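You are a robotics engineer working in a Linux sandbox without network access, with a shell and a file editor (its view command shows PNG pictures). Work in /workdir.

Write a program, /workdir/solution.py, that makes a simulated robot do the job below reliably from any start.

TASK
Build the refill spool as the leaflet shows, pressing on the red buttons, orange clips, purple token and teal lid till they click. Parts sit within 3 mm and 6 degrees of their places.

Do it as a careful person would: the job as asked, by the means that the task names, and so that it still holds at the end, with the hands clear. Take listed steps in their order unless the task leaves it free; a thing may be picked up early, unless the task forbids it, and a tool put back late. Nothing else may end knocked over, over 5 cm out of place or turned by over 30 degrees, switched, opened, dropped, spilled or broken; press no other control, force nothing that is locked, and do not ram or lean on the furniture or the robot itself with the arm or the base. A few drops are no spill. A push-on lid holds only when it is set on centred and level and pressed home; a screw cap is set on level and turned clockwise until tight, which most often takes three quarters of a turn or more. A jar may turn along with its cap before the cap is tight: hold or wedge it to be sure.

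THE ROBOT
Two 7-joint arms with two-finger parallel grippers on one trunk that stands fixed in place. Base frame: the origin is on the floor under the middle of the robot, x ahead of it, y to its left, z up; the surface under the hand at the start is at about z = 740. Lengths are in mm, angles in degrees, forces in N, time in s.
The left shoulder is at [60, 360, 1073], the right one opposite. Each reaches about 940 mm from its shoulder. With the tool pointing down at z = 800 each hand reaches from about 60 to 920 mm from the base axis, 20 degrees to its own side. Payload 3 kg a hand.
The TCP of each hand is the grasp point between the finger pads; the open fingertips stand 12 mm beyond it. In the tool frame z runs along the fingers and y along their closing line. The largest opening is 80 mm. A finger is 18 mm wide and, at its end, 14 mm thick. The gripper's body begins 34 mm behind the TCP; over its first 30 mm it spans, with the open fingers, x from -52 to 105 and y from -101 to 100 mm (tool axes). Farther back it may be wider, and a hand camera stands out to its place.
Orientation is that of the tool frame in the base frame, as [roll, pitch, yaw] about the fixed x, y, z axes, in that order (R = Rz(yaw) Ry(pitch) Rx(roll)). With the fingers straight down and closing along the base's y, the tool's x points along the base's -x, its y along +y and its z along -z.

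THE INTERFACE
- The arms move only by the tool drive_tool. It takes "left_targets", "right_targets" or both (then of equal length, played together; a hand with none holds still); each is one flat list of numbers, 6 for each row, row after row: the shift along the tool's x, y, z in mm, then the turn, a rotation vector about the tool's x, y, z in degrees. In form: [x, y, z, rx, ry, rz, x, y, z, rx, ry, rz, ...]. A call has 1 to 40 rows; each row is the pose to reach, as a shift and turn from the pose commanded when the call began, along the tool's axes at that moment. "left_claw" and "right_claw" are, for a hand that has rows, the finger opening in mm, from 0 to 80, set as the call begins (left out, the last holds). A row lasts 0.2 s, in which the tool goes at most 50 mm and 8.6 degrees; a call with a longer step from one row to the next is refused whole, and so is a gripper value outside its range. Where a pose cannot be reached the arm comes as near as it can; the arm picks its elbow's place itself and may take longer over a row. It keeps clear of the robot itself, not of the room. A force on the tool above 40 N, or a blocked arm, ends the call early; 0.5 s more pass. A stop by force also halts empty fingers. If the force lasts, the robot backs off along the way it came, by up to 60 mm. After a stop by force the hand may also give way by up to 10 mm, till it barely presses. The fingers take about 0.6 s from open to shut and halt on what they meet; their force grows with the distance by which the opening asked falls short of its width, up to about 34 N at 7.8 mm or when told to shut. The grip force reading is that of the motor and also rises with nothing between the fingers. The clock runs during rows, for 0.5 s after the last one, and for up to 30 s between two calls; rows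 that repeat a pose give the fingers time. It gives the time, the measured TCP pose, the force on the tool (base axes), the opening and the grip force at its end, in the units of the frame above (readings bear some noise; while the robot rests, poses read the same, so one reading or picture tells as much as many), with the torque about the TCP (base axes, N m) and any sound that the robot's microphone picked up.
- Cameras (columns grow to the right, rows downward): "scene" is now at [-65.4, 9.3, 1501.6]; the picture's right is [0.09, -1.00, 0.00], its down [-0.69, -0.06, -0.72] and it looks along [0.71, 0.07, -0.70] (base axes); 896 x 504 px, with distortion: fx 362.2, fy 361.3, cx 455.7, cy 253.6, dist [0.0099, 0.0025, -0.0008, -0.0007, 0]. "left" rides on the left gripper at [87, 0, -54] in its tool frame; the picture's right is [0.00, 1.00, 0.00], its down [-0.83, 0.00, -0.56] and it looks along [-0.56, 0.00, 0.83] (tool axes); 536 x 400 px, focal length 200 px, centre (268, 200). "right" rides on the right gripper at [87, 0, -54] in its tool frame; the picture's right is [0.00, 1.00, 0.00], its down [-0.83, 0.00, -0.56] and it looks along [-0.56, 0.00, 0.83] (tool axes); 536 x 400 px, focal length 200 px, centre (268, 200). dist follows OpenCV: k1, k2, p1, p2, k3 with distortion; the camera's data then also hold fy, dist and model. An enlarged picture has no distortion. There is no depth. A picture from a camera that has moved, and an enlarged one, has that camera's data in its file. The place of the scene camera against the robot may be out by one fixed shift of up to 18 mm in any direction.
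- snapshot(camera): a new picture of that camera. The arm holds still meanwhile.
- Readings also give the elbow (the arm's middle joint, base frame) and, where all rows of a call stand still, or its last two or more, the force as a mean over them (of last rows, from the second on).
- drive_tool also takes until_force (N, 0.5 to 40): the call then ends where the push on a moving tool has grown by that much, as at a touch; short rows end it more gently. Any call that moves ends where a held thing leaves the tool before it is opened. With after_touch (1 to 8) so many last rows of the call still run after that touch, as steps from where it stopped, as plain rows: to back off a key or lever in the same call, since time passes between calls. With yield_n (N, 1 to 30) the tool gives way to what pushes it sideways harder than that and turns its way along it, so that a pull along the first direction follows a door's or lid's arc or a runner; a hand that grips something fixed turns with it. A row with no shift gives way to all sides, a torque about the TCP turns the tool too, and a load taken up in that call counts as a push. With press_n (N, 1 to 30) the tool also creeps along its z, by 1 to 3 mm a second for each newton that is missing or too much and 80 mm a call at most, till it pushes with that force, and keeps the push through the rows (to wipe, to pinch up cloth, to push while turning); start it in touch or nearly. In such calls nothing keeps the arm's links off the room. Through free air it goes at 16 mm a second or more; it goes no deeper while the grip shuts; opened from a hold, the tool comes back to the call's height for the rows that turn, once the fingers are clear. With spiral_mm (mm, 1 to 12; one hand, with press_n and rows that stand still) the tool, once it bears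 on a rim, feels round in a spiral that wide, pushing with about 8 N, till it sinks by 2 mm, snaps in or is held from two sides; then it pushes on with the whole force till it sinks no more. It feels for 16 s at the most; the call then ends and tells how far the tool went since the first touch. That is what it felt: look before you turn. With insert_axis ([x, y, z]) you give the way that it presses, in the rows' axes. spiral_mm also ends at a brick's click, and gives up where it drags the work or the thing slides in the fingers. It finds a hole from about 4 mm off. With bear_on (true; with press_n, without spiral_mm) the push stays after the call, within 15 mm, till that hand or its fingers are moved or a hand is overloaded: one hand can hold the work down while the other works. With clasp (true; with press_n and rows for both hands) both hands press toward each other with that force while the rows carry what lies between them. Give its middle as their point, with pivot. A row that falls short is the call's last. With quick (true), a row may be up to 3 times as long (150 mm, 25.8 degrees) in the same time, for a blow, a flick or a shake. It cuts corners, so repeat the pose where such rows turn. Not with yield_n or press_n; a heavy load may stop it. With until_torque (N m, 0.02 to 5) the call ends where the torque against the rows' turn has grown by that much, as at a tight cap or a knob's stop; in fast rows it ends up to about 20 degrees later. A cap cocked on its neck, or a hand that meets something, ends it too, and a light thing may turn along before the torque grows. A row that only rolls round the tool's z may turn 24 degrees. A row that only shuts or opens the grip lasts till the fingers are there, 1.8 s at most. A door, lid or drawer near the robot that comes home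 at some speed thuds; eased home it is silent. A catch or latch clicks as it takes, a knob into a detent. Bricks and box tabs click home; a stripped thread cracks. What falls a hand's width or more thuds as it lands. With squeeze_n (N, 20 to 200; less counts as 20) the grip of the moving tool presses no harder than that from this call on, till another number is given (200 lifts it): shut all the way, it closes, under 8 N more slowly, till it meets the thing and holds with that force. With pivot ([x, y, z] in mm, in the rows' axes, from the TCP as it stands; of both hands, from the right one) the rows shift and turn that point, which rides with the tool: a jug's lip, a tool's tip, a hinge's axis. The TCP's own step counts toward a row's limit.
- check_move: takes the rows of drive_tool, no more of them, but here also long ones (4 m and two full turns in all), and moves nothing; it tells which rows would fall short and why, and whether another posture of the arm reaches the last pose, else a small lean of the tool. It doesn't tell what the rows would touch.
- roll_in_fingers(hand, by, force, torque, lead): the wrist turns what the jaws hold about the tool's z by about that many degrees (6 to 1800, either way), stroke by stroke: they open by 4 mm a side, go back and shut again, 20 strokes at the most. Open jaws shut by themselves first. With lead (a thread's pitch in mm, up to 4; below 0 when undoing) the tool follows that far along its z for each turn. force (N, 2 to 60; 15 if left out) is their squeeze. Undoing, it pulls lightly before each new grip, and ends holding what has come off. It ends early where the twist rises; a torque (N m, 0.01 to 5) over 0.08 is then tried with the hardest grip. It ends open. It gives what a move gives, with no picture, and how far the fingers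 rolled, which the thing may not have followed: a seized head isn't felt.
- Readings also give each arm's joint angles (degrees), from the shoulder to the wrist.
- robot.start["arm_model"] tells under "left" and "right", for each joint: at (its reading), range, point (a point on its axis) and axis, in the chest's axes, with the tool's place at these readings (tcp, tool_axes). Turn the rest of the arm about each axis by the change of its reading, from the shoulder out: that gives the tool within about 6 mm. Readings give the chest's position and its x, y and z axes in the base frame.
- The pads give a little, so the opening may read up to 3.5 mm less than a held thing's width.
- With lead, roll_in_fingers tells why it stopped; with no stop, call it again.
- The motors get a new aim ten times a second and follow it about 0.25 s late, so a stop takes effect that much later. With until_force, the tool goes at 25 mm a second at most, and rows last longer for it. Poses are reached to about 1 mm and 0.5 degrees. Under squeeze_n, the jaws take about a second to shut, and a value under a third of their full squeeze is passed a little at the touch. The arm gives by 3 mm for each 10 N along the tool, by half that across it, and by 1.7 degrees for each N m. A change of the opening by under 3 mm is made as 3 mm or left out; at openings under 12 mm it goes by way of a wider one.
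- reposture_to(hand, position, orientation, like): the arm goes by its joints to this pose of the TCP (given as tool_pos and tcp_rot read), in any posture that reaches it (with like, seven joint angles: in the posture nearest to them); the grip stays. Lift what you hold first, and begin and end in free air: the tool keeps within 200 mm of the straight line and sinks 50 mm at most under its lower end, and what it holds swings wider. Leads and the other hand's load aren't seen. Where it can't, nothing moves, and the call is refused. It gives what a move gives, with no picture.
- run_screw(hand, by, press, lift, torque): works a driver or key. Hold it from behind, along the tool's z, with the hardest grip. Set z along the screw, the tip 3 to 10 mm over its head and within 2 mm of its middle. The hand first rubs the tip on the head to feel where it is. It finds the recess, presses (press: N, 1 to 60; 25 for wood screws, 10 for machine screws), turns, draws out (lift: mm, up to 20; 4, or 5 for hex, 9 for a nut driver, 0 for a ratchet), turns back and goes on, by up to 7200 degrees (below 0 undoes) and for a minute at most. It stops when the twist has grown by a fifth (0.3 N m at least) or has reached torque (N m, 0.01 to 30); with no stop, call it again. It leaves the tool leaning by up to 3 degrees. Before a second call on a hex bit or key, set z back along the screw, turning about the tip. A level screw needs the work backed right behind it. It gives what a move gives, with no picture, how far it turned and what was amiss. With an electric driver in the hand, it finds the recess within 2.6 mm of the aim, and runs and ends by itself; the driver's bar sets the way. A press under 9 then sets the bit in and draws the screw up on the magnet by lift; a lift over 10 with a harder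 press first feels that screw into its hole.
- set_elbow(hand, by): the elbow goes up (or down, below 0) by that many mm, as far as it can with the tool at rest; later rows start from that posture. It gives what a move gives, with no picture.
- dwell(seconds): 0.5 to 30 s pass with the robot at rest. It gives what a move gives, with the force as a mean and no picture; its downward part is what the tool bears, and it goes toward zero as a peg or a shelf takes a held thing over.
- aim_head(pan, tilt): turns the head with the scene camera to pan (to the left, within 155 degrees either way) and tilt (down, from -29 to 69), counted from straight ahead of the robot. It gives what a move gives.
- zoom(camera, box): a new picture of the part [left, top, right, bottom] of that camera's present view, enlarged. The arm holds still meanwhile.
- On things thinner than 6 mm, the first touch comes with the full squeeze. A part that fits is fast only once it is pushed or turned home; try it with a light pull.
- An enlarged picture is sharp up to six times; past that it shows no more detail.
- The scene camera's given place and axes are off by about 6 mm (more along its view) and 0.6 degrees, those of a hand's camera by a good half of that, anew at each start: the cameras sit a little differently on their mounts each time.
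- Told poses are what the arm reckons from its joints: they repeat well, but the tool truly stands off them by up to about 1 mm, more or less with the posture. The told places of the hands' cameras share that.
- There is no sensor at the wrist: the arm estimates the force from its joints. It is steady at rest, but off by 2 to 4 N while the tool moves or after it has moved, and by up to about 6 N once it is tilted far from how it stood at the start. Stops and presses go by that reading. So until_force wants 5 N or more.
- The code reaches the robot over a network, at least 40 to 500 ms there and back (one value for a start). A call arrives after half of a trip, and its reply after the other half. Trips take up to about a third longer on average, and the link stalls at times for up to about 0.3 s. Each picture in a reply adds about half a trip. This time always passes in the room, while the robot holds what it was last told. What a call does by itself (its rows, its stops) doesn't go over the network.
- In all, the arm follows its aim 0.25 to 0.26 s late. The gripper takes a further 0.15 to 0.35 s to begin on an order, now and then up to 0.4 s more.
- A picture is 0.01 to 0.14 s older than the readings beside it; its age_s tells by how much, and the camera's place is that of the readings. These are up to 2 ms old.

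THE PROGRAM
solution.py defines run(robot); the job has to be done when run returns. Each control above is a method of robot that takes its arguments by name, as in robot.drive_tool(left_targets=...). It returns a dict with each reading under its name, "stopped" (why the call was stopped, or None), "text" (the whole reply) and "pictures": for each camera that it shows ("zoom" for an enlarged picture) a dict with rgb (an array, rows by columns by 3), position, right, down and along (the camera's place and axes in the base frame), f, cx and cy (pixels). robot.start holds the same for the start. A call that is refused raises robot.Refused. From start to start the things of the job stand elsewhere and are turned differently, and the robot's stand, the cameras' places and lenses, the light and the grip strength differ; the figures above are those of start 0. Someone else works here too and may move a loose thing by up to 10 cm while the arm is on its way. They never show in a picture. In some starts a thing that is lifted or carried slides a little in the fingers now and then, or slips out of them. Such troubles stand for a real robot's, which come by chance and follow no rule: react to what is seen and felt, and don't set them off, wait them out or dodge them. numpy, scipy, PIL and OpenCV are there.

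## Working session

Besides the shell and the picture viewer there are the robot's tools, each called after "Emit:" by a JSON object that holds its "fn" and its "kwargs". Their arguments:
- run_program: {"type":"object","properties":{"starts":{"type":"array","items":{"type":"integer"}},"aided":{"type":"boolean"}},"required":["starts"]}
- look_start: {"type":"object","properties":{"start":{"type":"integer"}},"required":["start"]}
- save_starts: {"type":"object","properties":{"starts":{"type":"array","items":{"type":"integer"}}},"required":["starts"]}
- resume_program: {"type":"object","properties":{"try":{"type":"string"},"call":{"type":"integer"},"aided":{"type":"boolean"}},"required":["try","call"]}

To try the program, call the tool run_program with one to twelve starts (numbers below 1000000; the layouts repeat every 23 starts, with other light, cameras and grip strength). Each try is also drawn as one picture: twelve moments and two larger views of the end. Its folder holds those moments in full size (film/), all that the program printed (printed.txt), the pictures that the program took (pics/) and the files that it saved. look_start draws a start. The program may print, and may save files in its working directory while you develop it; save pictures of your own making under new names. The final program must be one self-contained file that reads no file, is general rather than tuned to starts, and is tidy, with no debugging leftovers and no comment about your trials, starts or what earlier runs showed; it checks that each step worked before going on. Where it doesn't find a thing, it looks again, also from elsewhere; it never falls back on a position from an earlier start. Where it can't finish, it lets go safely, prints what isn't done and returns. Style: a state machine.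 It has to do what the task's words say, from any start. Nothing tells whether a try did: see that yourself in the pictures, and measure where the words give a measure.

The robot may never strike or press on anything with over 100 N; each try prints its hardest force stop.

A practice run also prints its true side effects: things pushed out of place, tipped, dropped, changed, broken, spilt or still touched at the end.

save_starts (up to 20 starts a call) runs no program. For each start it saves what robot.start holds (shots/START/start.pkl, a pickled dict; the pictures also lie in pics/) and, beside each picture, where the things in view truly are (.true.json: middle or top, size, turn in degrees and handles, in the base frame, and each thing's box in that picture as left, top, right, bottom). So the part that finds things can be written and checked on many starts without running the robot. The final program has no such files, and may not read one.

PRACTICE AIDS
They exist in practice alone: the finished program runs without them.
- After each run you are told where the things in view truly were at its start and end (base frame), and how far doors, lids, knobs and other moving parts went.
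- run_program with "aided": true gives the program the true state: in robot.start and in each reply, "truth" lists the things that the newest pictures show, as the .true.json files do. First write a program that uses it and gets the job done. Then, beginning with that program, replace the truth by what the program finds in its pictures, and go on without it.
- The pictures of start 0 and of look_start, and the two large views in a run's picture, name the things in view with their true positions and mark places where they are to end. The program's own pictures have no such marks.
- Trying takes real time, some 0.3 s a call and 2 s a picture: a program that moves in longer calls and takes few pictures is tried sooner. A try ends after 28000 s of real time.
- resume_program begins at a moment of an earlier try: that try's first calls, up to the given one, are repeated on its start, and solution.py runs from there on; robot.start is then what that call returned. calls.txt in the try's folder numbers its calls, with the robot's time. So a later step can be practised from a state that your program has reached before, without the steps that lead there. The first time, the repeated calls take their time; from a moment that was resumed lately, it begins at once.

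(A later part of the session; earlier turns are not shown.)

```bash
cd /workdir && cat src/30_vision.py
```

```text
# ---------------------------------------------------------------- seeing

HUES = {"table": (213, 14), "red": (0, 11), "orange": (27, 14), "teal": (176, 18),
        "purple": (279, 26)}
# How far a fit may take each number of a pose from its guess.
UPRIGHT = vec(10, 10, 0, 20, 0, 0)
FLOATING = vec(30, 30, 30, 20, 0, 0)
TUMBLED = vec(30, 30, 30, 20, 20, 20)


def camera_axes(picture):
    axes = np.column_stack([picture["right"], picture["down"], picture["along"]])
    return Rotation.from_matrix(axes).as_matrix()


class View:
    """A picture and its camera. Pixels that are known to show something else can be hidden."""

    def __init__(self, picture, mount):
        self.rgb = cv2.GaussianBlur(picture["rgb"].astype(np.float32), (0, 0), 0.9)
        self.focal, self.centre = picture["f"], vec(picture["cx"], picture["cy"]) - 0.5
        self.told = np.array(picture["position"], float), camera_axes(picture)
        self.clear = np.ones(self.rgb.shape[:2], np.uint8)
        self.screens = np.empty((0, 4))     # upright cylinders that may stand before a part
        self.masks = {}
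        self.remount(mount)

    def remount(self, mount):
        """Shift and turn the camera off its told pose, along its own axes."""
        position, axes = self.told
        self.position, self.axes = position + axes @ mount[:3], axes @ turn(mount[3:6])

    def reframe(self, origin, axes):
        """From now on, take points in another frame."""
        self.position, self.axes = (self.position - origin) @ axes, axes.T @ self.axes

    def project(self, points):
        seen = (points - self.position) @ self.axes
        return self.focal * seen[..., :2] / np.maximum(seen[..., 2:], 5) + self.centre

    def on_level(self, pixels, z):
        rays = np.c_[(pixels - self.centre) / self.focal, np.ones(len(pixels))] @ self.axes.T
        return self.position + rays * ((z - self.position[2]) / np.minimum(rays[:, 2:], -1e-3))

    def pixels_per_mm(self, point):
        return self.focal / norm(point - self.position)

    def paint(self, image, solid, value, margin):
        hull = cv2.convexHull(np.round(self.project(solid)).astype(np.int32))
        cv2.fillConvexPoly(image, hull, value)
        cv2.polylines(image, [hull], True, value, 2 * margin + 1)

    def hide(self, solids, margin=1):
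        for solid in solids:
            self.paint(self.clear, solid, 0, margin)

    def mask(self, *colours):
        if not self.masks:
            hue, saturation, value = cv2.split(cv2.cvtColor(self.rgb / 255, cv2.COLOR_RGB2HSV))
            chroma = saturation * value
            vivid = (saturation > 0.28) & (chroma > 0.07)
            plain = {name: vivid & (abs(wrap(hue - middle)) < half)
                     for name, (middle, half) in HUES.items()}
            light = np.median(value[plain["table"]]) if plain["table"].any() else 0.5
            plain["dark"] = (value < 0.5 * light) & (chroma < 0.16 * light)
            plain["white"] = ~vivid & (value > 0.6 * light)
            plain["table"] &= ~plain["dark"]
            self.masks = {(name,): mask.astype(np.uint8) for name, mask in plain.items()}
        if colours not in self.masks:
            self.masks[colours] = np.max([self.masks[name,] for name in colours], axis=0)
        return self.masks[colours]


def mosaic(tiles, mount):
    """One view out of several enlarged pictures of the scene camera."""
    focal = max(tile["f"] for tile in tiles)
    corners = np.array([(corner - vec(tile["cx"], tile["cy"])) * focal / tile["f"]
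                        for tile in tiles for corner in ((0, 0), tile["rgb"].shape[1::-1])])
    centre = -corners.min(0) - 0.5
    size = tuple(int(side) for side in np.ptp(corners, axis=0))
    rgb = np.zeros((size[1], size[0], 3), np.uint8)
    covered = np.zeros(rgb.shape[:2], np.uint8)
    for tile in tiles:
        scale = focal / tile["f"]
        shift = centre - scale * vec(tile["cx"] - 0.5, tile["cy"] - 0.5)
        warp = np.c_[scale * np.eye(2), shift]
        cv2.warpAffine(tile["rgb"], warp, size, rgb, borderMode=cv2.BORDER_TRANSPARENT)
        covered |= cv2.warpAffine(np.ones(tile["rgb"].shape[:2], np.uint8), warp, size)
    cx, cy = centre + 0.5
    view = View(tiles[0] | {"rgb": rgb, "f": focal, "cx": cx, "cy": cy}, mount)
    view.clear &= covered
    return view


def zoom_box(picture, points):
    """The box of a camera's whole picture that holds these points, with the picture's shape."""
    seen = (points - picture["position"]) @ camera_axes(picture)
    pixels = picture["f"] * seen[:, :2] / np.maximum(seen[:, 2:], 5) + (picture["cx"], picture["cy"])
    size = vec(*picture["rgb"].shape[1::-1])
    low, high = np.clip(pixels.min(0), 0, size), np.clip(pixels.max(0), 0, size)
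    half = size / 2 * max(((high - low) / size).max(), 1 / 6)
    middle = np.clip((low + high) / 2, half, size - half)
    return [int(round(side)) for side in np.r_[middle - half, middle + half]]


def lookup(image, pixels):
    """The image's values at an array of rows by columns by (u, v); 0 outside the picture."""
    if not pixels.size:
        return np.zeros(pixels.shape[:2] + image.shape[2:], image.dtype)
    how = cv2.INTER_NEAREST if image.dtype == np.uint8 else cv2.INTER_LINEAR
    return cv2.remap(image, pixels.astype(np.float32), None, how)


def silhouette(view, kind, at, count):
    """Points of the part's own frame along its outline in the view, and the outward normals."""
    rims = []
    for solid in kind.solids:
        pixels = view.project(place(solid, at))
        order = cv2.convexHull(pixels.astype(np.float32), returnPoints=False)[:, 0]
        order = np.append(order, order[0])
        sides = np.diff(pixels[order], axis=0)
        normals = sides[:, ::-1] * (1, -1) / np.maximum(norm(sides), 1e-6)[:, None]
        rims.append((solid[order], pixels[order], normals, np.r_[0, np.cumsum(norm(sides))]))
    spacing = max(rim[3][-1] for rim in rims) / count
    points, outward = [], []
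    for corners, _, normals, run in rims:
        stations = np.arange(spacing / 2, run[-1], spacing)
        own = np.column_stack([np.interp(stations, run, axis) for axis in corners.T])
        normal = normals[np.searchsorted(run, stations) - 1]
        beyond = view.project(place(own, at)) + 0.5 * normal
        free = np.ones(len(own), bool)
        for _, pixels, walls, _ in rims:
            free &= (beyond @ walls.T - (pixels[:-1] * walls).sum(1)).max(1) > 0
        points.append(own[free])
        outward.append(normal[free])
    return np.vstack(points), np.vstack(outward)


def screened(points, eye, columns):
    """Which of the points lie behind upright cylinders, seen from the eye."""
    ray = (eye - points)[:, None]
    toward = columns[:, :2] - points[:, None, :2]
    above = columns[:, 3] - points[:, 2:]
    nearest = (toward * ray[..., :2]).sum(2) / np.maximum(norm(ray[..., :2]) ** 2, 1e-6)
    nearest = np.clip(nearest, 0, above / ray[..., 2])
    return ((norm(toward - nearest[..., None] * ray[..., :2]) < columns[:, 2]) & (above > 1)).any(1)


def edges(view, kind, at):
    """The part's edges in the view: points of its own frame, normals in the picture, tints."""
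    own_eye = (view.position - at[:3]) @ attitude(at)
    points, _, facing, _ = np.split(kind.marks, 4, axis=1)
    shown = ((own_eye - points) * facing).sum(1) > 0.1 * norm(own_eye - points)
    on_top = shown & (facing[:, 2] > 0)
    shown[on_top] = ~screened(points[on_top], own_eye, np.array(kind.columns, float))
    points, outward, facing, tints = np.split(kind.marks[shown], 4, axis=1)
    along = view.project(place(points + 0.01 * np.cross(facing, outward), at))
    along -= view.project(place(points, at))
    normals = along[:, ::-1] * (-1, 1) / np.maximum(norm(along), 1e-9)[:, None]
    if kind.outline:
        rim, rim_normals = silhouette(view, kind, at, 90)
        points, normals = np.vstack([points, rim]), np.vstack([normals, rim_normals])
        tints = np.vstack([tints, np.tile(TINTS[kind.outline], (len(rim), 1))])
    shown = ~screened(place(points, at), view.position, view.screens)
    return points[shown], normals[shown], tints[shown]


def edge_scores(view, kind, at, shifts, step):
    """How well the part's edges show in the view, for each of the shifts from this pose."""
    points, normals, tints = edges(view, kind, at)
    pixels = view.project(place(points, at) + shifts[:, None])
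    aside = normals * max(1.2, 0.8 * step * view.pixels_per_mm(at[:3]))
    inner, outer = pixels - aside, pixels + aside
    rise = ((lookup(view.rgb, inner) - lookup(view.rgb, outer)) * tints).sum(2)
    return share(np.clip(rise, 0, 1), lookup(view.clear, inner) & lookup(view.clear, outer))


def patch_scores(view, kind, at, shifts, step):
    """How well the part's outline bounds its colours against the table, for each shift."""
    points, normals = silhouette(view, kind, at, 40)
    pixels = view.project(place(points, at) + shifts[:, None])
    aside = normals * max(1.5, 0.8 * step * view.pixels_per_mm(at[:3]))
    inner, outer = pixels - aside, pixels + aside
    fits = lookup(view.mask(*kind.colours), inner) & lookup(view.mask("table"), outer)
    return share(fits, lookup(view.clear, inner) & lookup(view.clear, outer))


def share(good, clear):
    """The good share of the samples in each row, where a hidden one counts a quarter."""
    return (good * clear).sum(-1) / np.maximum((0.25 + 0.75 * clear).sum(-1), 1)


def search(view, kind, around, reach, step, turns=(0,), scores=edge_scores):
    """The best score and pose on a grid of shifts and turns."""
    line = np.arange(-(reach // step), reach // step + 1) * step
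    shifts = block(line, line, [0])
    best = 0, around
    for yaw in turns:
        at = around + pose(0, 0, 0, yaw)
        score = scores(view, kind, at, shifts, step)
        if score.max() > best[0]:
            best = score.max(), at + pose(*shifts[score.argmax()])
    return best


class Match:
    """Where the edges of a part show in a view, looked for within reach pixels of a pose."""

    def __init__(self, view, kind, at, reach):
        points, normals, tints = edges(view, kind, at)
        pixels = view.project(place(points, at))
        offsets = np.arange(-np.ceil(reach) - 2, np.ceil(reach) + 3)
        path = pixels[:, None] + normals[:, None] * offsets[:, None]
        level = (lookup(view.rgb, path) * tints[:, None]).sum(2)
        fall = level[:, :-2] - level[:, 2:]
        peaks = (fall[:, 1:-1] >= fall[:, :-2]) & (fall[:, 1:-1] > fall[:, 2:])
        nearness = np.exp(-0.5 * (offsets[2:-2] / reach) ** 2)
        index = (peaks * fall[:, 1:-1] * nearness).argmax(1)
        row = np.arange(len(points))
        before, peak, after = (fall[row, index + k] for k in range(3))
        offset = offsets[index + 2] + (after - before) / np.maximum(
            2 * (2 * peak - before - after), 1e-6)
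        self.view = view
        self.clear = lookup(view.clear, path).all(1)
        self.good = self.clear & peaks[row, index] & (peak > 0.2)
        self.points, self.normals = points[self.good], normals[self.good]
        self.pixels = (pixels + normals * offset[:, None])[self.good]

    def misses(self, at):
        return ((self.view.project(place(self.points, at)) - self.pixels) * self.normals).sum(1)

    def hits(self, at):
        near = self.good.copy()
        near[near] = abs(self.misses(at)) < max(1, 0.4 * self.view.pixels_per_mm(at[:3]))
        return near

    def quality(self, at):
        return share(self.hits(at), self.clear)


def refine(views, kind, at, slack, spread):
    """The quality and pose of the best fit to the edges, starting up to slack mm off."""
    prior = at
    spread = np.array(spread, float) * (1, 1, 1, kind.symmetry > 0, 1, 1)
    scale = views[0].pixels_per_mm(at[:3])
    for reach in (slack, slack / 2, slack / 4, 0.4, 0.4):
        reach = max(reach * scale, 2)
        matches = [Match(view, kind, at, reach) for view in views]
        at = adjust(lambda at: np.concatenate([match.misses(at) for match in matches]),
                    at, prior, spread, reach / 4)
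    return np.mean([match.quality(at) for match in matches]), at


def locate(view, kind, around, reach, spread=UPRIGHT, swing=12):
    """The quality and pose of the best fit within reach and swing of a guess."""
    turns = range(-swing, swing + 1, 6) if kind.oblong else (0,)
    at = search(view, kind, around, reach, np.clip(reach / 10, 1.5, 4), turns)[1]
    if kind.symmetry and not kind.oblong:
        at = refine([view], kind, at, 5, spread * (1, 1, 1, 0, 1, 1))[1]
        at = search(view, kind, at, 0, 1.5, range(-swing, swing + 1, 2))[1]
    return refine([view], kind, at, 2.5, spread)


def orient(view, kind, at, spread=UPRIGHT):
    """The best fit close to a place, whichever way round the part is."""
    period, swing = (180, 18) if kind.oblong else (90, 46)
    fits = [locate(view, kind, at + pose(0, 0, 0, yaw), 8, spread, swing)
            for yaw in range(0, kind.symmetry or 1, period)]
    return max(fits, key=lambda fit: fit[0])


def detect(view, kind, count, table, spread=UPRIGHT):
    """Up to count parts of a kind that stand on the table, the likeliest first."""
    cell, step = 60, 3
    turns = range(0, kind.symmetry, 15) if kind.oblong else (0,)
    beside_table = cv2.dilate(view.mask("table"), np.ones((13, 13)))
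    rows, columns = np.nonzero(view.mask(kind.colours[0]) & view.clear & beside_table)
    spots = view.on_level(np.c_[columns, rows], table + kind.height / 2)[:, :2]
    spots = spots[((spots > WORK_AREA[0]) & (spots < WORK_AREA[1])).all(1)]
    cells, sizes = np.unique(np.round(spots / cell) * cell, axis=0, return_counts=True)
    cells = [pose(*spot, table) for spot, size in zip(cells, sizes)
             if size > 15 * view.pixels_per_mm(vec(*spot, table))]

    def best_in(spot):
        return search(view, kind, spot, 0.7 * cell, step, turns, patch_scores)

    best, found = [best_in(spot) for spot in cells], []
    while best and len(found) < count:
        score, at = max(best, key=lambda fit: fit[0])
        if score < 0.45:
            break
        found.append(Part(kind, orient(view, kind, at, spread)[1]))
        view.hide(Part(kind, at).solids() + found[-1].solids())
        best = [best_in(spot) if norm((fit[1] - at)[:2]) < 2 * kind.radius + cell else fit
                for spot, fit in zip(cells, best)]
    return found


def unexplained(view, kind, known, near):
    """The mask of a kind's colour, less what the known parts account for."""
    explained = np.zeros_like(view.clear)
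    for part in known:
        for solid in part.solids():
            view.paint(explained, solid, int(part.kind.colours[0] == kind.colours[0]), 2)
    speck = np.ones((int(2 * view.pixels_per_mm(near)) + 1,) * 2)
    return cv2.morphologyEx(view.mask(kind.colours[0]) & view.clear & ~explained, cv2.MORPH_OPEN, speck)


def patch_middle(view, mask, kind, near):
    """The middle of the patch of a mask that could be a part at about that point, if there is one."""
    pixels, middle, scale = np.argwhere(mask)[:, ::-1], view.project(near), view.pixels_per_mm(near)
    for _ in range(4):
        patch = pixels[norm(pixels - middle) < (kind.span + 8) * scale]
        if len(patch) < 0.2 * kind.radius * kind.height * scale ** 2:
            return None
        middle = patch.mean(0)
    return middle


def triangulate(views, pixels, near):
    """The point that is seen at these pixels; with too few of them it stays close to near."""
    def misses(point):
        return np.concatenate([view.project(point) - pixel
                               for view, pixel in zip(views, pixels) if pixel is not None])

    return adjust(misses, near, near, (30, 30, 30), 30)


def resting_poses(views, kind, middle):
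    """Fits of a part with about that middle, in the likeliest ways that it can lie or lean."""
    step = max(kind.radius, kind.height / 2) / 4
    shifts = step * block(*[(-1, 0, 1)] * 3)
    rough = []
    for tilt in (0, 15, 35, 60, 90) + (() if kind.reversible else (135, 180)):
        for way in range(0, 360, 30) if tilt % 180 else [0]:
            turns = range(0, kind.symmetry, 90 if 40 < tilt < 180 else 30) if kind.oblong else [0]
            for yaw in turns:
                at = vec(0, 0, 0, way + yaw, *(tilt * heading(way))[:2])
                at[:3] = middle - place(kind.middle, at)
                scores = sum(edge_scores(view, kind, at, shifts, step) for view in views)
                rough.append((scores.max(), at + pose(*shifts[scores.argmax()])))
    rough.sort(key=lambda fit: -fit[0])
    fits = sorted((refine(views, kind, at, 1.5 * step, TUMBLED) for _, at in rough[:24]),
                  key=lambda fit: -fit[0])
    for _, at in fits[:4] if kind.symmetry and not kind.oblong else ():
        at = search(views[0], kind, at, 0, 1.5, range(0, kind.symmetry, 2))[1]
        fits.append(refine(views, kind, at, 2.5, TUMBLED))
    return fits


def evidence(views, kind, at):
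    """The points of a part's edges that show where a pose has them, less half of those that don't."""
    matches = [Match(view, kind, at, 2) for view in views]
    return sum(1.5 * match.hits(at).sum() - 0.5 * match.clear.sum() for match in matches)


def sighting(view, part, reach):
    """The part's edges in the view of a camera that is not calibrated yet, and its seeming pose."""
    quality, at = max((locate(view, part.kind, part.at + pose(0, 0, rise), reach, FLOATING)
                       for rise in (0, -12, 12)), key=lambda fit: fit[0])
    if quality < 0.5:
        raise Setback(f"the {part.kind.name} is not where it was seen")
    return Match(view, part.kind, at, 2), at


def calibrate(sightings, mount, spread, pose_spread):
    """The camera's mount that best explains pairs of a match and its part, and how well it does.

    The parts' poses are adjusted along with it, within pose_spread.
    """
    parts = list(dict.fromkeys(part for _, part in sightings))
    prior = np.concatenate([mount] + [part.at for part in parts])
    spread = np.concatenate([spread] + [pose_spread] * len(parts))

    def misses(values):
        for part, at in zip(parts, values[6:].reshape(-1, 6)):
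            part.at = at.copy()
        for match, _ in sightings:
            match.view.remount(values)
        return np.concatenate([match.misses(part.at) for match, part in sightings])

    values = prior
    for scale in (30, 8, 2, 0.5):
        values = adjust(misses, values, prior, spread, scale)
    misses(values)
    return values[:6], min(match.quality(part.at) for match, part in sightings)
```

```bash
cd /workdir && cat src/40_arm.py
```

```text
# ---------------------------------------------------------------- the arms

FINGER_TIP = 12.0        # how far the fingertips stand beyond the TCP
FULL_STRETCH = 708.0     # shoulder to wrist, a little short of a straight elbow
UTMOST_STRETCH = 717.0   # the same, for fetching a part that lies far out
YAW_RANGE = 145.0        # either way from the middle of the last joint's range
REST_POSTURE = [-12, -27, -20, 156, -12, 50, -22]
HAND_CAMERA = {"position": vec(87, 0, -54), "right": (0, 1, 0), "down": (-0.83, 0, -0.56),
               "along": (-0.56, 0, 0.83), "f": 200, "cx": 268, "cy": 200,
               "rgb": np.empty((400, 536))}
HAND_BODY = np.vstack([
    block(np.linspace(-20, 20, 6), np.linspace(-101, 101, 26), [-34]),
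    block((-31, 31), np.linspace(-101, 101, 26), (-45, -65, -85, -105)),
    block((-55, -42), (-17, 0, 17), (-44, -64)),
    block(np.linspace(72, 107, 5), (-15, 0, 15), [-46]),
    block([112], (-25, 0, 25), [-62]), block([100], (-25, 0, 25), [-80]),
    ring(50, -120, 24), ring(50, -160, 24)])


def stance(point, yaw, lean=0.0):
    """A pose of the tool: the TCP, the way that its camera faces from there, and its lean."""
    return vec(*point, yaw, lean)


def raised(at, by):
    return at + by * np.eye(len(at))[2]


def looking_at(point, yaw, height):
    """The stance that looks down on a point from the side toward yaw."""
    return stance(point + height * UP + (0.68 * (height + 54) - 87) * heading(yaw), yaw)


def finger_points(opening):
    near = opening / 2
    one = np.vstack([block((-9, 0, 9), near + vec(0, 7, 14), (FINGER_TIP, -5)),
                     block((-11, 0, 11), near + vec(20, 25), (-20, -30))])
    return one, one * (1, -1, 1)


def hand_points(at, opening):
    return np.vstack([HAND_BODY, *finger_points(opening)]) @ tool_axes(*at[3:]).T + at[:3]


def eye(at):
    """Where the hand's camera is at a stance."""
    return at[:3] + tool_axes(*at[3:]) @ HAND_CAMERA["position"]


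def rise_over(points, columns, margin=0):
    """How far the points have to rise to be over all the columns that are within margin."""
    aside = norm(points[:, None, :2] - columns[:, :2]) - columns[:, 2]
    return (columns[:, 3] - points[:, None, 2])[aside < margin].max(initial=-np.inf)


def gaps(points, columns):
    """How far the points stay from upright cylinders, below 0 inside one."""
    aside = norm(points[:, None, :2] - columns[:, :2]) - columns[:, 2]
    return np.maximum(aside, points[:, None, 2] - columns[:, 3])


class Arm:
    def __init__(self, robot, side):
        self.robot, self.side = robot, side
        sign = 1 if side == "left" else -1
        self.shoulder = vec(60, 360 * sign, 1073)
        self.middle_yaw = 180 - 45 * sign
        self.rest = stance((380, 550 * sign, 1000), 180)
        self.mount = np.zeros(6)
        self.clicked = self.slipped = False
        self.read(robot.start)
        self.aim = self.point.copy(), self.axes
        self.goal = self.unwound(stance(self.point, self.yaw))

    def read(self, reply):
        self.point = np.array(reply[self.side + "_tool_pos"], float)
        self.axes = Rotation.from_euler("xyz", reply[self.side + "_tcp_rot"], degrees=True).as_matrix()
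        self.yaw = bearing(self.axes[:, 1]) + 90
        self.elbow = np.array(reply[self.side + "_elbow"], float)
        self.width = reply[self.side + "_width"]
        self.grips = self.width > 1.5 and reply[self.side + "_gripper_force"] > 5
        self.clicked |= "snap" in reply.get("heard", "")

    def wrist(self, at):
        """The middle of the wrist at a stance."""
        along = tool_axes(*at[3:])[:, 2]
        flange = at[:3] - 207 * along
        outward = flange - self.shoulder
        outward -= along * (outward @ along)
        return flange - 88 * outward / norm(outward)

    def stretch(self, at):
        return norm(self.wrist(at) - self.shoulder)

    def twist(self, at):
        return wrap(at[3] - self.middle_yaw - bearing(at[:3] - self.shoulder))

    def unwound(self, at):
        yaw = self.middle_yaw + bearing(at[:3] - self.shoulder) + self.twist(at)
        return stance(at[:3], yaw, at[4])

    def reaches(self, at):
        limit = UTMOST_STRETCH if at[4] > 35 else FULL_STRETCH
        return self.stretch(at) <= limit and abs(self.twist(at)) <= YAW_RANGE

    def drawn_in(self, at, stretch=FULL_STRETCH - 5):
        """The stance, moved level toward the shoulder as far as it takes to be within stretch."""
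        at = at.copy()
        while self.stretch(at) > stretch:
            at[:3] -= 4 * heading(bearing(at[:3] - self.shoulder))
        return at

    def clearance(self, at, opening, columns):
        """The least gap between the hand, with its wrist, and the columns."""
        columns = columns[norm(columns[:, :2] - at[:2]) - columns[:, 2] < 150 + 4 * abs(at[4])]
        return min(gaps(hand_points(at, opening), columns).min(initial=99),
                   gaps(self.wrist(at)[None], columns).min(initial=199) - 70)

    def drive(self, stances, opening=None, **options):
        """Run through the stances, one a row. Tells why the call was stopped, if it was."""
        point, axes = self.aim
        rows = [np.r_[(at[:3] - point) @ axes, turn_between(axes, tool_axes(*at[3:]))]
                for at in stances]
        options[self.side + "_targets"] = [float(value) for value in np.concatenate(rows)]
        if opening is not None:
            options[self.side + "_claw"] = float(np.clip(opening, 0, 80))
        reply = self.robot.drive_tool(**options)
        self.read(reply)
        self.goal = stances[-1].copy()
        if reply["stopped"]:
            self.goal[2] = self.point[2]
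        self.aim = self.goal[:3].copy(), tool_axes(*self.goal[3:])
        self.slipped = "left the tool" in (reply["stopped"] or "")
        if self.slipped:
            raise Setback(f"a part has slipped out of the {self.side} hand")
        return reply["stopped"]

    def settle(self):
        """In free air the tool stands where it is aimed, bar the joints' friction."""
        point, axes = self.aim
        miss, twist = self.point - point, turn_between(axes, self.axes)
        if norm(miss) > 10 or norm(twist) > 4:
            raise Setback(f"the {self.side} hand did not get where it was sent")
        self.aim = (point + miss * np.where(abs(miss) > 1.6, 1, 0.3),
                    axes @ turn(twist * np.where(abs(twist) > 1, 1, 0.1)))

    def follow(self, stances, opening=None, step=45):
        """Move through free air, by way of the stances."""
        way = np.array([stance(self.aim[0], *self.goal[3:]), *stances])
        legs = np.diff(way, axis=0)
        run = np.r_[0, np.cumsum(np.maximum(norm(legs[:, :3]) / step, norm(legs[:, 3:]) / 7.5))]
        count = int(np.ceil(run[-1]))
        stations = np.r_[(np.arange(count) + 0.5) / max(count, 1), 1, 1, 1] * run[-1]
        rows = np.column_stack([np.interp(stations, run, axis) for axis in way.T])
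        for first in range(0, len(rows), 40):
            stopped = self.drive(rows[first:first + 40], opening)
            if stopped:
                raise Setback(f"the {self.side} hand was stopped: {stopped}")
        self.settle()

    def go(self, at, opening=None, step=45):
        self.follow([self.unwound(at)], opening, step)

    def resume(self):
        """Take up the measured pose after a move that ended somewhere else."""
        lean = bearing((-self.axes[2, 2], self.axes[:, 2] @ heading(self.yaw)))
        self.goal = self.unwound(stance(self.point, self.yaw, lean))
        self.aim = self.point.copy(), self.axes

    def travel(self, at, height, opening=None, step=45):
        """Go up to the height, across, and down; the hand turns well short of the table's back."""
        def lifted(low):
            return raised(low, max(0, height - low[2]))

        if self.goal[2] < height - 3:
            self.go(lifted(self.goal), step=step)
        if abs(self.unwound(at)[3] - self.goal[3]) + abs(at[4] - self.goal[4]) > 20:
            for end in (self.goal, lifted(at)):
                outward = (end[:3] - self.shoulder) * (1, 1, 0)
                if norm(outward) > 790:
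                    self.go(end - stance(outward * (1 - 770 / norm(outward)), 0), step=step)
        self.go(lifted(at), opening, step)
        if at[2] < height:
            self.go(at, step=step)

    def park(self, height):
        """Go out of the scene camera's view, and put the elbow back if it has wandered."""
        if norm((self.goal - self.rest)[:3]) > 5:
            self.travel(self.rest, height)
        if abs(self.elbow[1] - self.shoulder[1]) > 35:
            self.read(self.robot.reposture_to(hand=self.side, position=self.rest[:3].tolist(),
                                              orientation=[180, 0, 180], like=REST_POSTURE))
            self.resume()

    def feel_round(self, radius):
        """Search in a spiral, pressing lightly, until what is under the hand sinks in."""
        self.drive([self.goal], press_n=10, spiral_mm=radius)
        self.resume()

    def push(self, force):
        """Press down on what the hand touches with that force, and ease off."""
        at = self.goal.copy()
        self.drive([raised(at, -depth) for depth in np.arange(2, 31, 2)], until_force=force)
        self.drive([raised(at, self.point[2] - at[2])])

    def set_fingers(self, opening):
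        """Open or shut the fingers, and tell them once more if a stop has halted them."""
        for _ in range(2):
            if not self.drive([stance(self.aim[0], *self.goal[3:])], opening):
                break
            self.resume()

    def lower(self, z, force=8, step=4):
        """Feel straight down to z. Tells whether the hand met something."""
        at = self.goal.copy()
        for attempt in range(4):
            before = self.point[2]
            count = int(np.clip(np.ceil((self.aim[0][2] - z) / step), 1, 40))
            levels = np.linspace(self.aim[0][2], z, count + 1)[1:]
            if not self.drive([raised(at, level - at[2]) for level in levels], until_force=force):
                return False
            if attempt and before - self.point[2] < 1:
                break
            step = min(step, 2)
        return True

    def picture(self, points):
        """An enlarged view of the points from the hand's camera, with the fingers hidden."""
        box = zoom_box(HAND_CAMERA, (points - self.point) @ self.axes)
        view = View(self.robot.zoom(camera=self.side, box=box)["pictures"]["zoom"], self.mount)
        view.hide([finger @ self.axes.T + self.point for finger in finger_points(self.width)], 4)
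        return view
```

```bash
cd /workdir && cat src/50_bench.py
```

```text
# ---------------------------------------------------------------- the bench and the plans

LARGEST_FIRST = (COLLAR, COIL, SLEEVE, LID, CARTRIDGE, BUTTON, TOKEN, CLIP, STAVE)
FIT_LEANS = (0, 6, -6)
MOVE_LEANS = (0, 10, 20, 30, 40, 45, 50)


@dataclass(eq=False)
class Move:
    """One part to take somewhere: to a seat on the spool, or else to a spot on the table."""
    part: Part
    arm: Arm
    grip: Grip
    lean: float
    goal: np.ndarray
    seat: Part = None
    cost: float = 0
    pitch: float = 0          # how much further the hand leans at the goal, to stand the part up
    spare: float = 16         # how much wider than the part the fingers open to take it

    def opening(self, spare=None):
        return min(80, self.grip.width + (spare or self.spare))

    def stance_at(self, at):
        """The tool's pose when it holds the part at a pose."""
        cos, sin, _ = heading(self.lean)
        yaw = at[3] + self.grip.yaw
        tips = place(vec(self.grip.x, self.grip.y, self.grip.tips), at)
        return stance(tips + spin(yaw) @ (-7 * sin, 0, FINGER_TIP * cos + 9 * abs(sin)), yaw, self.lean)

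    def load(self, held):
        """The corners of the part in the frame of the tool, from its pose in the hand."""
        return place(self.part.kind.corners, held) @ tool_axes(0, self.lean)

    def landing(self, held):
        """The stance that rests the part at the goal, and how far it has to sink by itself there."""
        at = stance((0, 0, 0), self.goal[3] - held[3], self.lean + self.pitch)
        load = self.load(held) @ tool_axes(*at[3:]).T
        bottom = load[:, 2].min()
        short = max(0, bottom + 1.5 - hand_points(at, self.grip.width)[:, 2].min())
        middle = (load.min(0) + load.max(0)) / 2
        return at + stance(self.goal[:3] - (*middle[:2], bottom - short), 0), short


class Bench:
    """What is known of the table and the things on it."""

    def __init__(self, arms):
        self.arms = arms
        self.table = 740.0
        self.border = None                  # the table top's outline
        self.others = np.empty((0, 4))      # columns of things that are no parts, like the leaflet
        self.base = None
        self.loose = []
        self.missing = None                 # the part that is on its way, or whose place is in doubt
        self.fitted = []                    # these two in the frame of the post flange
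        self.seats = [Part(kind, seat.copy()) for kind, seats in LEAFLET for seat in seats]
        self.avoid = []                     # (arm, yaw) of stances that came to nothing

    def spool(self):
        """The parts of the spool, in the base frame."""
        return [self.base] + [self.seated(seat) for seat in self.fitted]

    def seated(self, seat):
        return Part(seat.kind, compose(self.base.at, seat.at))

    def seats_for(self, kind):
        return [seat for seat in self.seats if seat.kind is kind]

    def of_kind(self, kind):
        return [part for part in self.loose if part.kind is kind]

    def stands(self, part):
        return part.tilt() < 5 and abs(part.at[2] - self.table) < 2.5

    def strays(self):
        """The loose parts that are toppled, or lie on something else."""
        return [part for part in self.loose if not self.stands(part)]

    def find_flanges(self, view):
        flanges = detect(view, BASE, 2, self.table, FLOATING)
        if len(flanges) < 2:
            raise Setback("the two flanges are not both in sight")
        view.clear[:] = 1
        fits = [orient(view, COLLAR, flange.at, FLOATING) for flange in flanges]
        collar = int(fits[1][0] > fits[0][0])
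        flanges[collar] = Part(COLLAR, fits[collar][1])
        for flange in flanges:
            flange.at[:2] = view.on_level(view.project(flange.at[None, :3]), self.table)[0, :2]
            flange.at[2] = self.table
        self.base, self.loose = flanges[1 - collar], [flanges[collar]]
        self.base.at[3] = wrap(self.base.at[3] + 90, 90) - 90

    def find_spool(self, view, reach):
        kind = assembly(self.fitted)
        quality, at = locate(view, kind, self.base.at, 8)
        if quality < 0.4:
            quality, at = orient(view, kind, search(view, kind, self.base.at, reach, 4)[1])
        if quality < 0.4:
            raise Setback("the spool is not in sight")
        if norm((at - self.base.at)[:4]) > 4:
            self.base.at = at

    def take_stock(self, view):
        """Bring the loose parts up to date; one that is out of sight is taken to have stayed."""
        for part in self.spool() + self.strays():
            view.hide(part.solids(), 2)
        for kind in LARGEST_FIRST:
            unseen = []
            for part in filter(self.stands, self.of_kind(kind)):
                quality, at = refine([view], kind, part.at, 4, UPRIGHT)
                if quality > 0.6 and patch_scores(view, kind, at, np.zeros((1, 3)), 3)[0] > 0.5:
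                    part.at = at
                    view.hide(part.solids())
                else:
                    unseen.append(part)
                    self.loose.remove(part)
            count = len(self.seats_for(kind)) - len(self.of_kind(kind))
            found = detect(view, kind, count, self.table) if count else []
            unseen = [old for old in unseen if all(norm((old.at - new.at)[:2]) > 15 for new in found)]
            self.loose += (found + unseen)[:count]

    def map_table(self, view):
        """Find the table's outline, and whatever stands on it that take_stock did not explain."""
        _, labels, stats, _ = cv2.connectedComponentsWithStats(view.mask("table"))
        top = (labels == 1 + stats[1:, cv2.CC_STAT_AREA].argmax()).astype(np.uint8)
        outline = cv2.convexHull(cv2.findNonZero(top))
        self.border = view.on_level(outline[:, 0], self.table)[:, :2].astype(np.float32)
        rest = cv2.fillConvexPoly(np.zeros_like(top), outline, 1) & ~top & view.clear
        count, labels = cv2.connectedComponents(cv2.morphologyEx(rest, cv2.MORPH_OPEN, np.ones((9, 9))))
        self.others = np.empty((0, 4))
        for label in range(1, count):
            spots = view.on_level(np.argwhere(labels == label)[::7, ::-1], self.table)[:, :2]
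            spots = np.unique(np.round(spots / 12) * 12, axis=0)
            top = self.table + min(np.ptp(spots, axis=0).max() + 12, 400)
            spots = spots[spots[:, 0] < WORK_AREA[1, 0] + 50]
            self.others = np.vstack([self.others, np.c_[spots, np.tile((8, top), (len(spots), 1))]])

    def spool_columns(self):
        return np.vstack([part.columns() for part in self.spool()])

    def top(self):
        """The table as a column."""
        return np.array([(0, 0, 1e4, self.table)])

    def obstacles(self, without=None):
        """Columns of everything on the table, with a margin on what is not known exactly."""
        loose = [part.columns() + (0, 0, 4, 1) for part in self.loose if part is not without]
        spool = [part.columns() for part in self.spool() if part is not without]
        return np.vstack([self.others, *loose, *spool])

    def inside(self, point):
        """How far a point is inside the table's outline."""
        return cv2.pointPolygonTest(self.border, tuple(point[:2]), True)

    def free_spots(self, radius, obstacles):
        """Places on the table with room of that radius around them."""
        spots = block(*(np.arange(low, high, 15) for low, high in WORK_AREA.T), [self.table])
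        spots = spots[gaps(spots, obstacles).min(1) > radius]
        return spots[[self.inside(spot) > radius for spot in spots]]

    def effort(self, arm, at, opening, obstacles):
        """How awkward a stance is; infinite where the hand can't be."""
        if not arm.reaches(at):
            return np.inf
        gap = arm.clearance(at, opening, obstacles)
        if gap < 1:
            return np.inf
        failures = sum(other is arm and abs(wrap(yaw - at[3])) < 35 for other, yaw in self.avoid)
        return (max(0, 10 - gap) / 3 + max(0, arm.stretch(at) - 670) / 15
                + (arm.twist(at) / 90) ** 2 + abs(at[4]) / 3 + 3 * failures)

    def handiest(self, points, yaws, obstacles):
        """The arm and the stance that put shut fingertips on one of the points most easily."""
        options = [(arm, stance(point + FINGER_TIP * UP, yaw))
                   for arm, point, yaw in product(self.arms, points, yaws)]
        return min(options, key=lambda option: self.effort(*option, 0, obstacles)
                   + norm((option[1] - self.base.at[:5])[:2]) / 100)

    def vantages(self, point, height):
        """An arm and up to three stances of it that look at a point from different sides."""
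        arm = min(self.arms, key=lambda arm: norm(point - arm.shoulder))
        obstacles, options, chosen = self.obstacles(), [], []
        for yaw in range(0, 360, 30):
            wanted = looking_at(point, yaw, height)
            at = arm.drawn_in(wanted)
            options.append((self.effort(arm, at, 80, obstacles) + norm(at - wanted) / 5
                            + 10 * screened(point[None], eye(at), obstacles)[0], at))
        for cost, at in sorted(options, key=lambda option: option[0]):
            if cost < np.inf and all(abs(wrap(at[3] - other[3])) > 70 for other in chosen):
                chosen.append(at)
        return arm, sorted(chosen[:3], key=arm.twist)

    def leads(self, view):
        """Points where the view shows the missing part's colour, those near its last place first."""
        kind, near = self.missing.kind, self.missing.middle()
        mask = unexplained(view, kind, self.spool() + self.loose, near)
        columns = np.vstack([self.top(), self.spool_columns()])
        levels = columns[columns[:, 2] > 20]
        tall = self.others[self.others[:, 3] > self.table + 150]
        points = []
        for pixel in cv2.connectedComponentsWithStats(mask)[3][1:]:
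            ray = np.vstack([view.on_level(pixel[None], self.table + z) for z in range(150, -1, -2)])
            point = ray[(gaps(ray, levels).min(1) < min(kind.radius, kind.height / 2)).argmax()]
            if (self.inside(point) > -5 and point[0] < WORK_AREA[1, 0]
                    and (gaps(point[None], tall) > 0).all()
                    and all(norm(point - other) > kind.span for other in points)
                    and patch_middle(view, mask, kind, point) is not None):
                points.append(point)
        return sorted(points, key=lambda point: norm((point - near)[:2]))[:3]

    def shield(self, view, kind):
        """Keep a fit of that kind of part off whatever stands before it or looks like it."""
        view.screens = self.spool_columns()
        for part in self.spool() + self.loose:
            view.hide(part.solids() if part.kind is kind else [])
        if kind is CLIP:
            view.hide([place(CLIP_FRAME, self.seated(seat).at) for seat in self.seats_for(CLIP)])

    def recognise(self, views, point):
        """The missing part as it lies at about that point, if the views show it there."""
        kind, known = self.missing.kind, self.spool() + self.loose
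        for view in views:
            self.shield(view, kind)
        seats = [self.seated(seat).at for seat in self.seats_for(kind)]
        fits = [refine(views, kind, raised(at, proud), 4, TUMBLED)
                for at, proud in product(seats, range(0, kind.entry + 1, 6))
                if norm((at[:3] - point)[:2]) < kind.span + 20]
        fits = [(quality, at) for quality, at in fits if self.seat_of(Part(kind, at))[1] < np.inf]
        pixels = [patch_middle(view, unexplained(view, kind, known, point), kind, point)
                  for view in views]
        if any(pixel is not None for pixel in pixels):
            fits += resting_poses(views, kind, triangulate(views, pixels, point))
        poses = [at for quality, at in fits
                 if quality > 0.4 and place(kind.corners, at)[:, 2].min() > self.table - 4]
        return Part(kind, max(poses, key=lambda at: evidence(views, kind, at))) if poses else None

    def seat_of(self, part):
        """The open seat nearest to a part, and how proud of it the part stands; infinite if off it."""
        kind = part.kind
        seat = min(self.seats_for(kind), key=lambda seat: norm((self.seated(seat).at - part.at)[:2]))
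        off = relative_to(self.seated(seat).at, part.at)
        askew = abs(wrap(off[3], kind.symmetry)) if kind.oblong or kind.large else 0
        true = norm(off[:2]) < 3 and off[2] > -3 and max(askew, part.tilt()) < 5.5
        return seat, off[2] if true else np.inf

    def best_move(self, part, goal, leans, seat=None):
        """The easiest way to take a part to a goal, turned any way that comes to the same."""
        kind = part.kind
        obstacles = self.obstacles(without=part)
        turns = range(0, 360, kind.symmetry or 15) if seat else (0,)
        best, known = None, {}
        for arm, lean, grip in product(self.arms, leans, kind.grips if seat else kind.table_grips):
            move = Move(part, arm, grip, lean, goal, seat)
            start = move.stance_at(part.at)
            taking = grip.cost + self.effort(arm, start, move.opening(), obstacles)
            if taking == np.inf:
                continue
            taking += 2 * screened(part.at[None, :3], eye(start), obstacles)[0]
            for yaw in turns:
                end = raised(move.stance_at(goal + pose(0, 0, 0, yaw)), kind.release if seat else 0)
                key = arm, grip.width, *np.round(arm.unwound(end))
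                if key not in known:
                    known[key] = self.effort(arm, end, move.opening(10), obstacles)
                cost = taking + known[key] + abs(arm.unwound(end)[3] - arm.unwound(start)[3]) / 120
                if cost < (best.cost if best else np.inf):
                    best = Move(part, arm, grip, lean, goal + pose(0, 0, 0, yaw), seat, cost)
        return best

    def choose_landing(self, move, held):
        """Aim a move at the free spot nearby that suits the hand best. Tells whether there is one."""
        middle, obstacles = move.part.middle(), self.obstacles(without=move.part)
        spots = list(filter(self.at_ease, self.free_spots(move.part.kind.span + 25, obstacles)))
        spots.sort(key=lambda spot: norm(spot - middle) - gaps(spot[None], obstacles).min(initial=130))
        obstacles = np.vstack([obstacles + (0, 0, 10, 10), self.top()])
        ends = []
        for spot, yaw in product(spots[:60:5], range(0, 360, 30)):
            move.goal = pose(*spot, yaw)
            end = move.landing(held)[0]
            ends.append((self.effort(move.arm, end, move.opening(), obstacles), move.goal))
        effort, move.goal = min(ends, key=lambda end: end[0], default=(np.inf, move.goal))
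        return effort < np.inf

    def best_rescue(self, part, cramped=False):
        """A move that takes a stray part to a free spot, and stands it up as far as one grasp can."""
        obstacles = np.vstack([self.obstacles(without=part), self.top()])
        options = []
        for arm, grip, lean in product(self.arms, part.level_grips(cramped), range(-40, 56, 5)):
            move = Move(part, arm, grip, lean, part.at, spare=7 if cramped else 16)
            start = move.stance_at(part.at)
            held = relative_to(pose(*start[:4]), part.at)
            axis = attitude(held)[:, 2] @ tool_axes(0, lean)
            if axis[2] > -0.99 if part.kind.large else move.load(held)[:, 2].min() < -31:
                continue
            taking = grip.cost + self.effort(arm, start, move.opening(), obstacles)
            for end_lean in range(-40, 66, 5) if taking < np.inf else ():
                move = replace(move, pitch=end_lean - lean)
                upright = np.clip(tool_axes(0, end_lean)[2] @ axis, -1, 1)
                tilt = np.degrees(np.arccos(abs(upright) if part.kind.reversible else upright))
                short = move.landing(held)[1]
                if short < 3:
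                    options.append((taking + tilt + abs(end_lean) / 3 + short, move, held))
        for _, move, held in sorted(options, key=lambda option: option[0])[:40]:
            if self.choose_landing(move, held):
                return move
        return None if cramped else self.best_rescue(part, cramped=True)

    def passage(self, move, corners, at, things):
        """The height at which the tool takes its load through a stance, and how risky it is there."""
        load = corners @ tool_axes(*at[3:]).T
        low = raised(at, self.table + 15 - load[:, 2].min() - at[2])
        middle = (load.min(0) + load.max(0))[:2] / 2
        foot = vec(*at[:2] + middle, self.table + 15)
        near = things[norm(things[:, :2] - at[:2]) - things[:, 2] < 150]
        over = rise_over(foot[None], things, norm(load[:, :2] - middle).max()) + 15
        hand = rise_over(hand_points(low, move.grip.width), np.vstack([near, self.top()])) + 10
        rise = max(over, hand, 0)
        brink = self.inside(foot) < 45 or norm((foot - self.base.at[:3])[:2]) < 36
        out_of_reach = not move.arm.reaches(raised(low, 40))
        return low[2] + min(rise, 140), 1 + rise / 40 + 4 * (over > 0) + 15 * brink + 100 * out_of_reach

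    def route(self, move, held, end):
        """Stances that carry a held part to the end one: low, and round other things if it can."""
        start, end, corners = move.arm.goal, move.arm.unwound(end), move.load(held)
        things = self.obstacles(without=move.part)
        things[len(self.others):, 2] += 8
        shares = np.linspace(0, 1, 25)[:, None]
        aside = stance(heading(bearing(end - start) + 90), 0)
        options = []
        for bow, skew in product((0, 40, -40, 80, -80, 120, -120), (0, 30, -30)):
            detour = bow * np.sin(np.pi * shares) + skew * np.sin(2 * np.pi * shares)
            way = start + shares * (end - start) + detour * aside
            way[:, 2], risks = zip(*(self.passage(move, corners, at, things) for at in way))
            run = np.r_[0, np.cumsum(norm(np.diff(way[:, :2], axis=0)) + 0.1)]
            options.append((np.gradient(run) @ risks, way, run))
        _, way, run = min(options, key=lambda option: option[0])
        way[[0, -1], 2] = np.maximum(way[[0, -1], 2], (start[2], end[2]))
        way[:, 2] = (way[:, 2] - np.maximum(abs(run - run[:, None]) - 20, 0)).max(1)
        return way

    def best_fit(self, parts, seats):
        """The easiest way to take one of the parts straight to one of the seats."""
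        for leans in ((0,), FIT_LEANS):
            moves = [self.best_move(part, self.seated(seat).at, leans, seat)
                     for part in parts for seat in seats]
            if any(moves):
                return min(filter(None, moves), key=lambda move: move.cost)
        return None

    def best_step(self, kind):
        """A move that fits a part of a kind, or else one that makes way for that."""
        parts = self.of_kind(kind)
        move = self.best_fit(parts, self.seats_for(kind))
        if move:
            move.seat.at[3] = move.goal[3] - self.base.at[3]
        for part in parts:
            move = (move or self.best_shift(part, self.base.at) or self.best_clearing(part)
                    or self.best_rescue(part))
        return move

    def can_fit_from(self, part, at, site):
        """Whether a part could be taken from that pose to one of its seats, with the spool at site."""
        trial = copy(self)
        moved = Part(part.kind, at)
        trial.base = Part(BASE, site)
        trial.loose = [other for other in self.loose if other is not part] + [moved]
        return bool(trial.best_fit([moved], trial.seats_for(part.kind)))

    def places_for(self, part, site, room, away_from):
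        """Poses on the table that give a part room and keep it off the site, the nearest first."""
        kind = part.kind
        spots = self.free_spots(kind.radius + room, self.obstacles(without=part))
        keep_off = [(self.base.at, RIM + room), (site, RIM + max(kind.berth + 6, 1.6 * room)),
                    (part.at, 20 - kind.radius)]
        if away_from:
            keep_off.append((away_from.at, away_from.kind.radius + 50 + room))
        for at, distance in keep_off:
            spots = spots[norm(spots[:, :2] - at[:2]) > distance + kind.radius]
        turns = (0, 45, -45, 90, -90) if kind.oblong else (0,)
        places = [pose(*spot, part.at[3] + yaw)
                  for spot in spots if self.at_ease(spot, room) for yaw in turns]
        return sorted(places, key=lambda at: norm((at - part.at)[:3]) + abs(at[3] - part.at[3]) / 3)

    def best_shift(self, part, site, away_from=None):
        """A move to a place nearby from where the part can be fitted, with the spool at site."""
        if not self.best_move(part, part.at, MOVE_LEANS):
            return None
        for room in (25, 6):
            goals, doubt = self.places_for(part, site, room, away_from), pose(1, 0, 0, 1) * room / 4
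            for goal in goals[:30] + goals[30:900:10]:
                if all(self.can_fit_from(part, at, site) for at in (goal + doubt, goal - doubt)):
                    move = self.best_move(part, goal, MOVE_LEANS)
                    if move:
                        return move
        return None

    def at_ease(self, spot, spare=25):
        return any(arm.stretch(stance(spot + 30 * UP, 0)) < FULL_STRETCH - spare for arm in self.arms)

    def best_clearing(self, part):
        """A move that takes the tallest close neighbour away from a part that can't be got at."""
        close = [other for other in self.loose if other is not part
                 and gaps(part.at[None, :3], other.columns()).min() < part.kind.radius + 50]
        for other in sorted(close, key=lambda other: -other.kind.height):
            move = self.best_shift(other, self.base.at, away_from=part)
            if move:
                return move
        return None

    def in_the_way(self, site):
        """The loose parts that would be under the spool there, or too near it to be taken."""
        return [part for part in self.loose
                if gaps(site[None, :3], part.columns()).min() < RIM + part.kind.berth]

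    def best_site(self):
        """Where to build: each seat in reach of its part's arm, with little to clear away."""
        def trouble(site):
            far = 0
            for seat in self.seats:
                sides = {part.at[1] < -120 for part in self.of_kind(seat.kind)}
                arm = self.arms[sides == {True}]
                far += arm.stretch(stance(raised(compose(site, seat.at), 20)[:3], 0)) > FULL_STRETCH - 3
            moved = norm((site - self.base.at)[:4])
            return (2 * far + sum(0.5 + part.kind.radius / 10 for part in self.in_the_way(site))
                    + moved / 150 + (moved > 0))

        spots = self.free_spots(RIM + 12, np.vstack([self.others, [(0, 0, 0, 0)]]))
        spots = spots[norm(spots - self.base.at[:3]) < 160]
        yaws = self.base.at[3] + vec(0, -15, 15, 30)
        return min([self.base.at] + [pose(*spot, yaw) for spot in spots for yaw in yaws], key=trouble)
```

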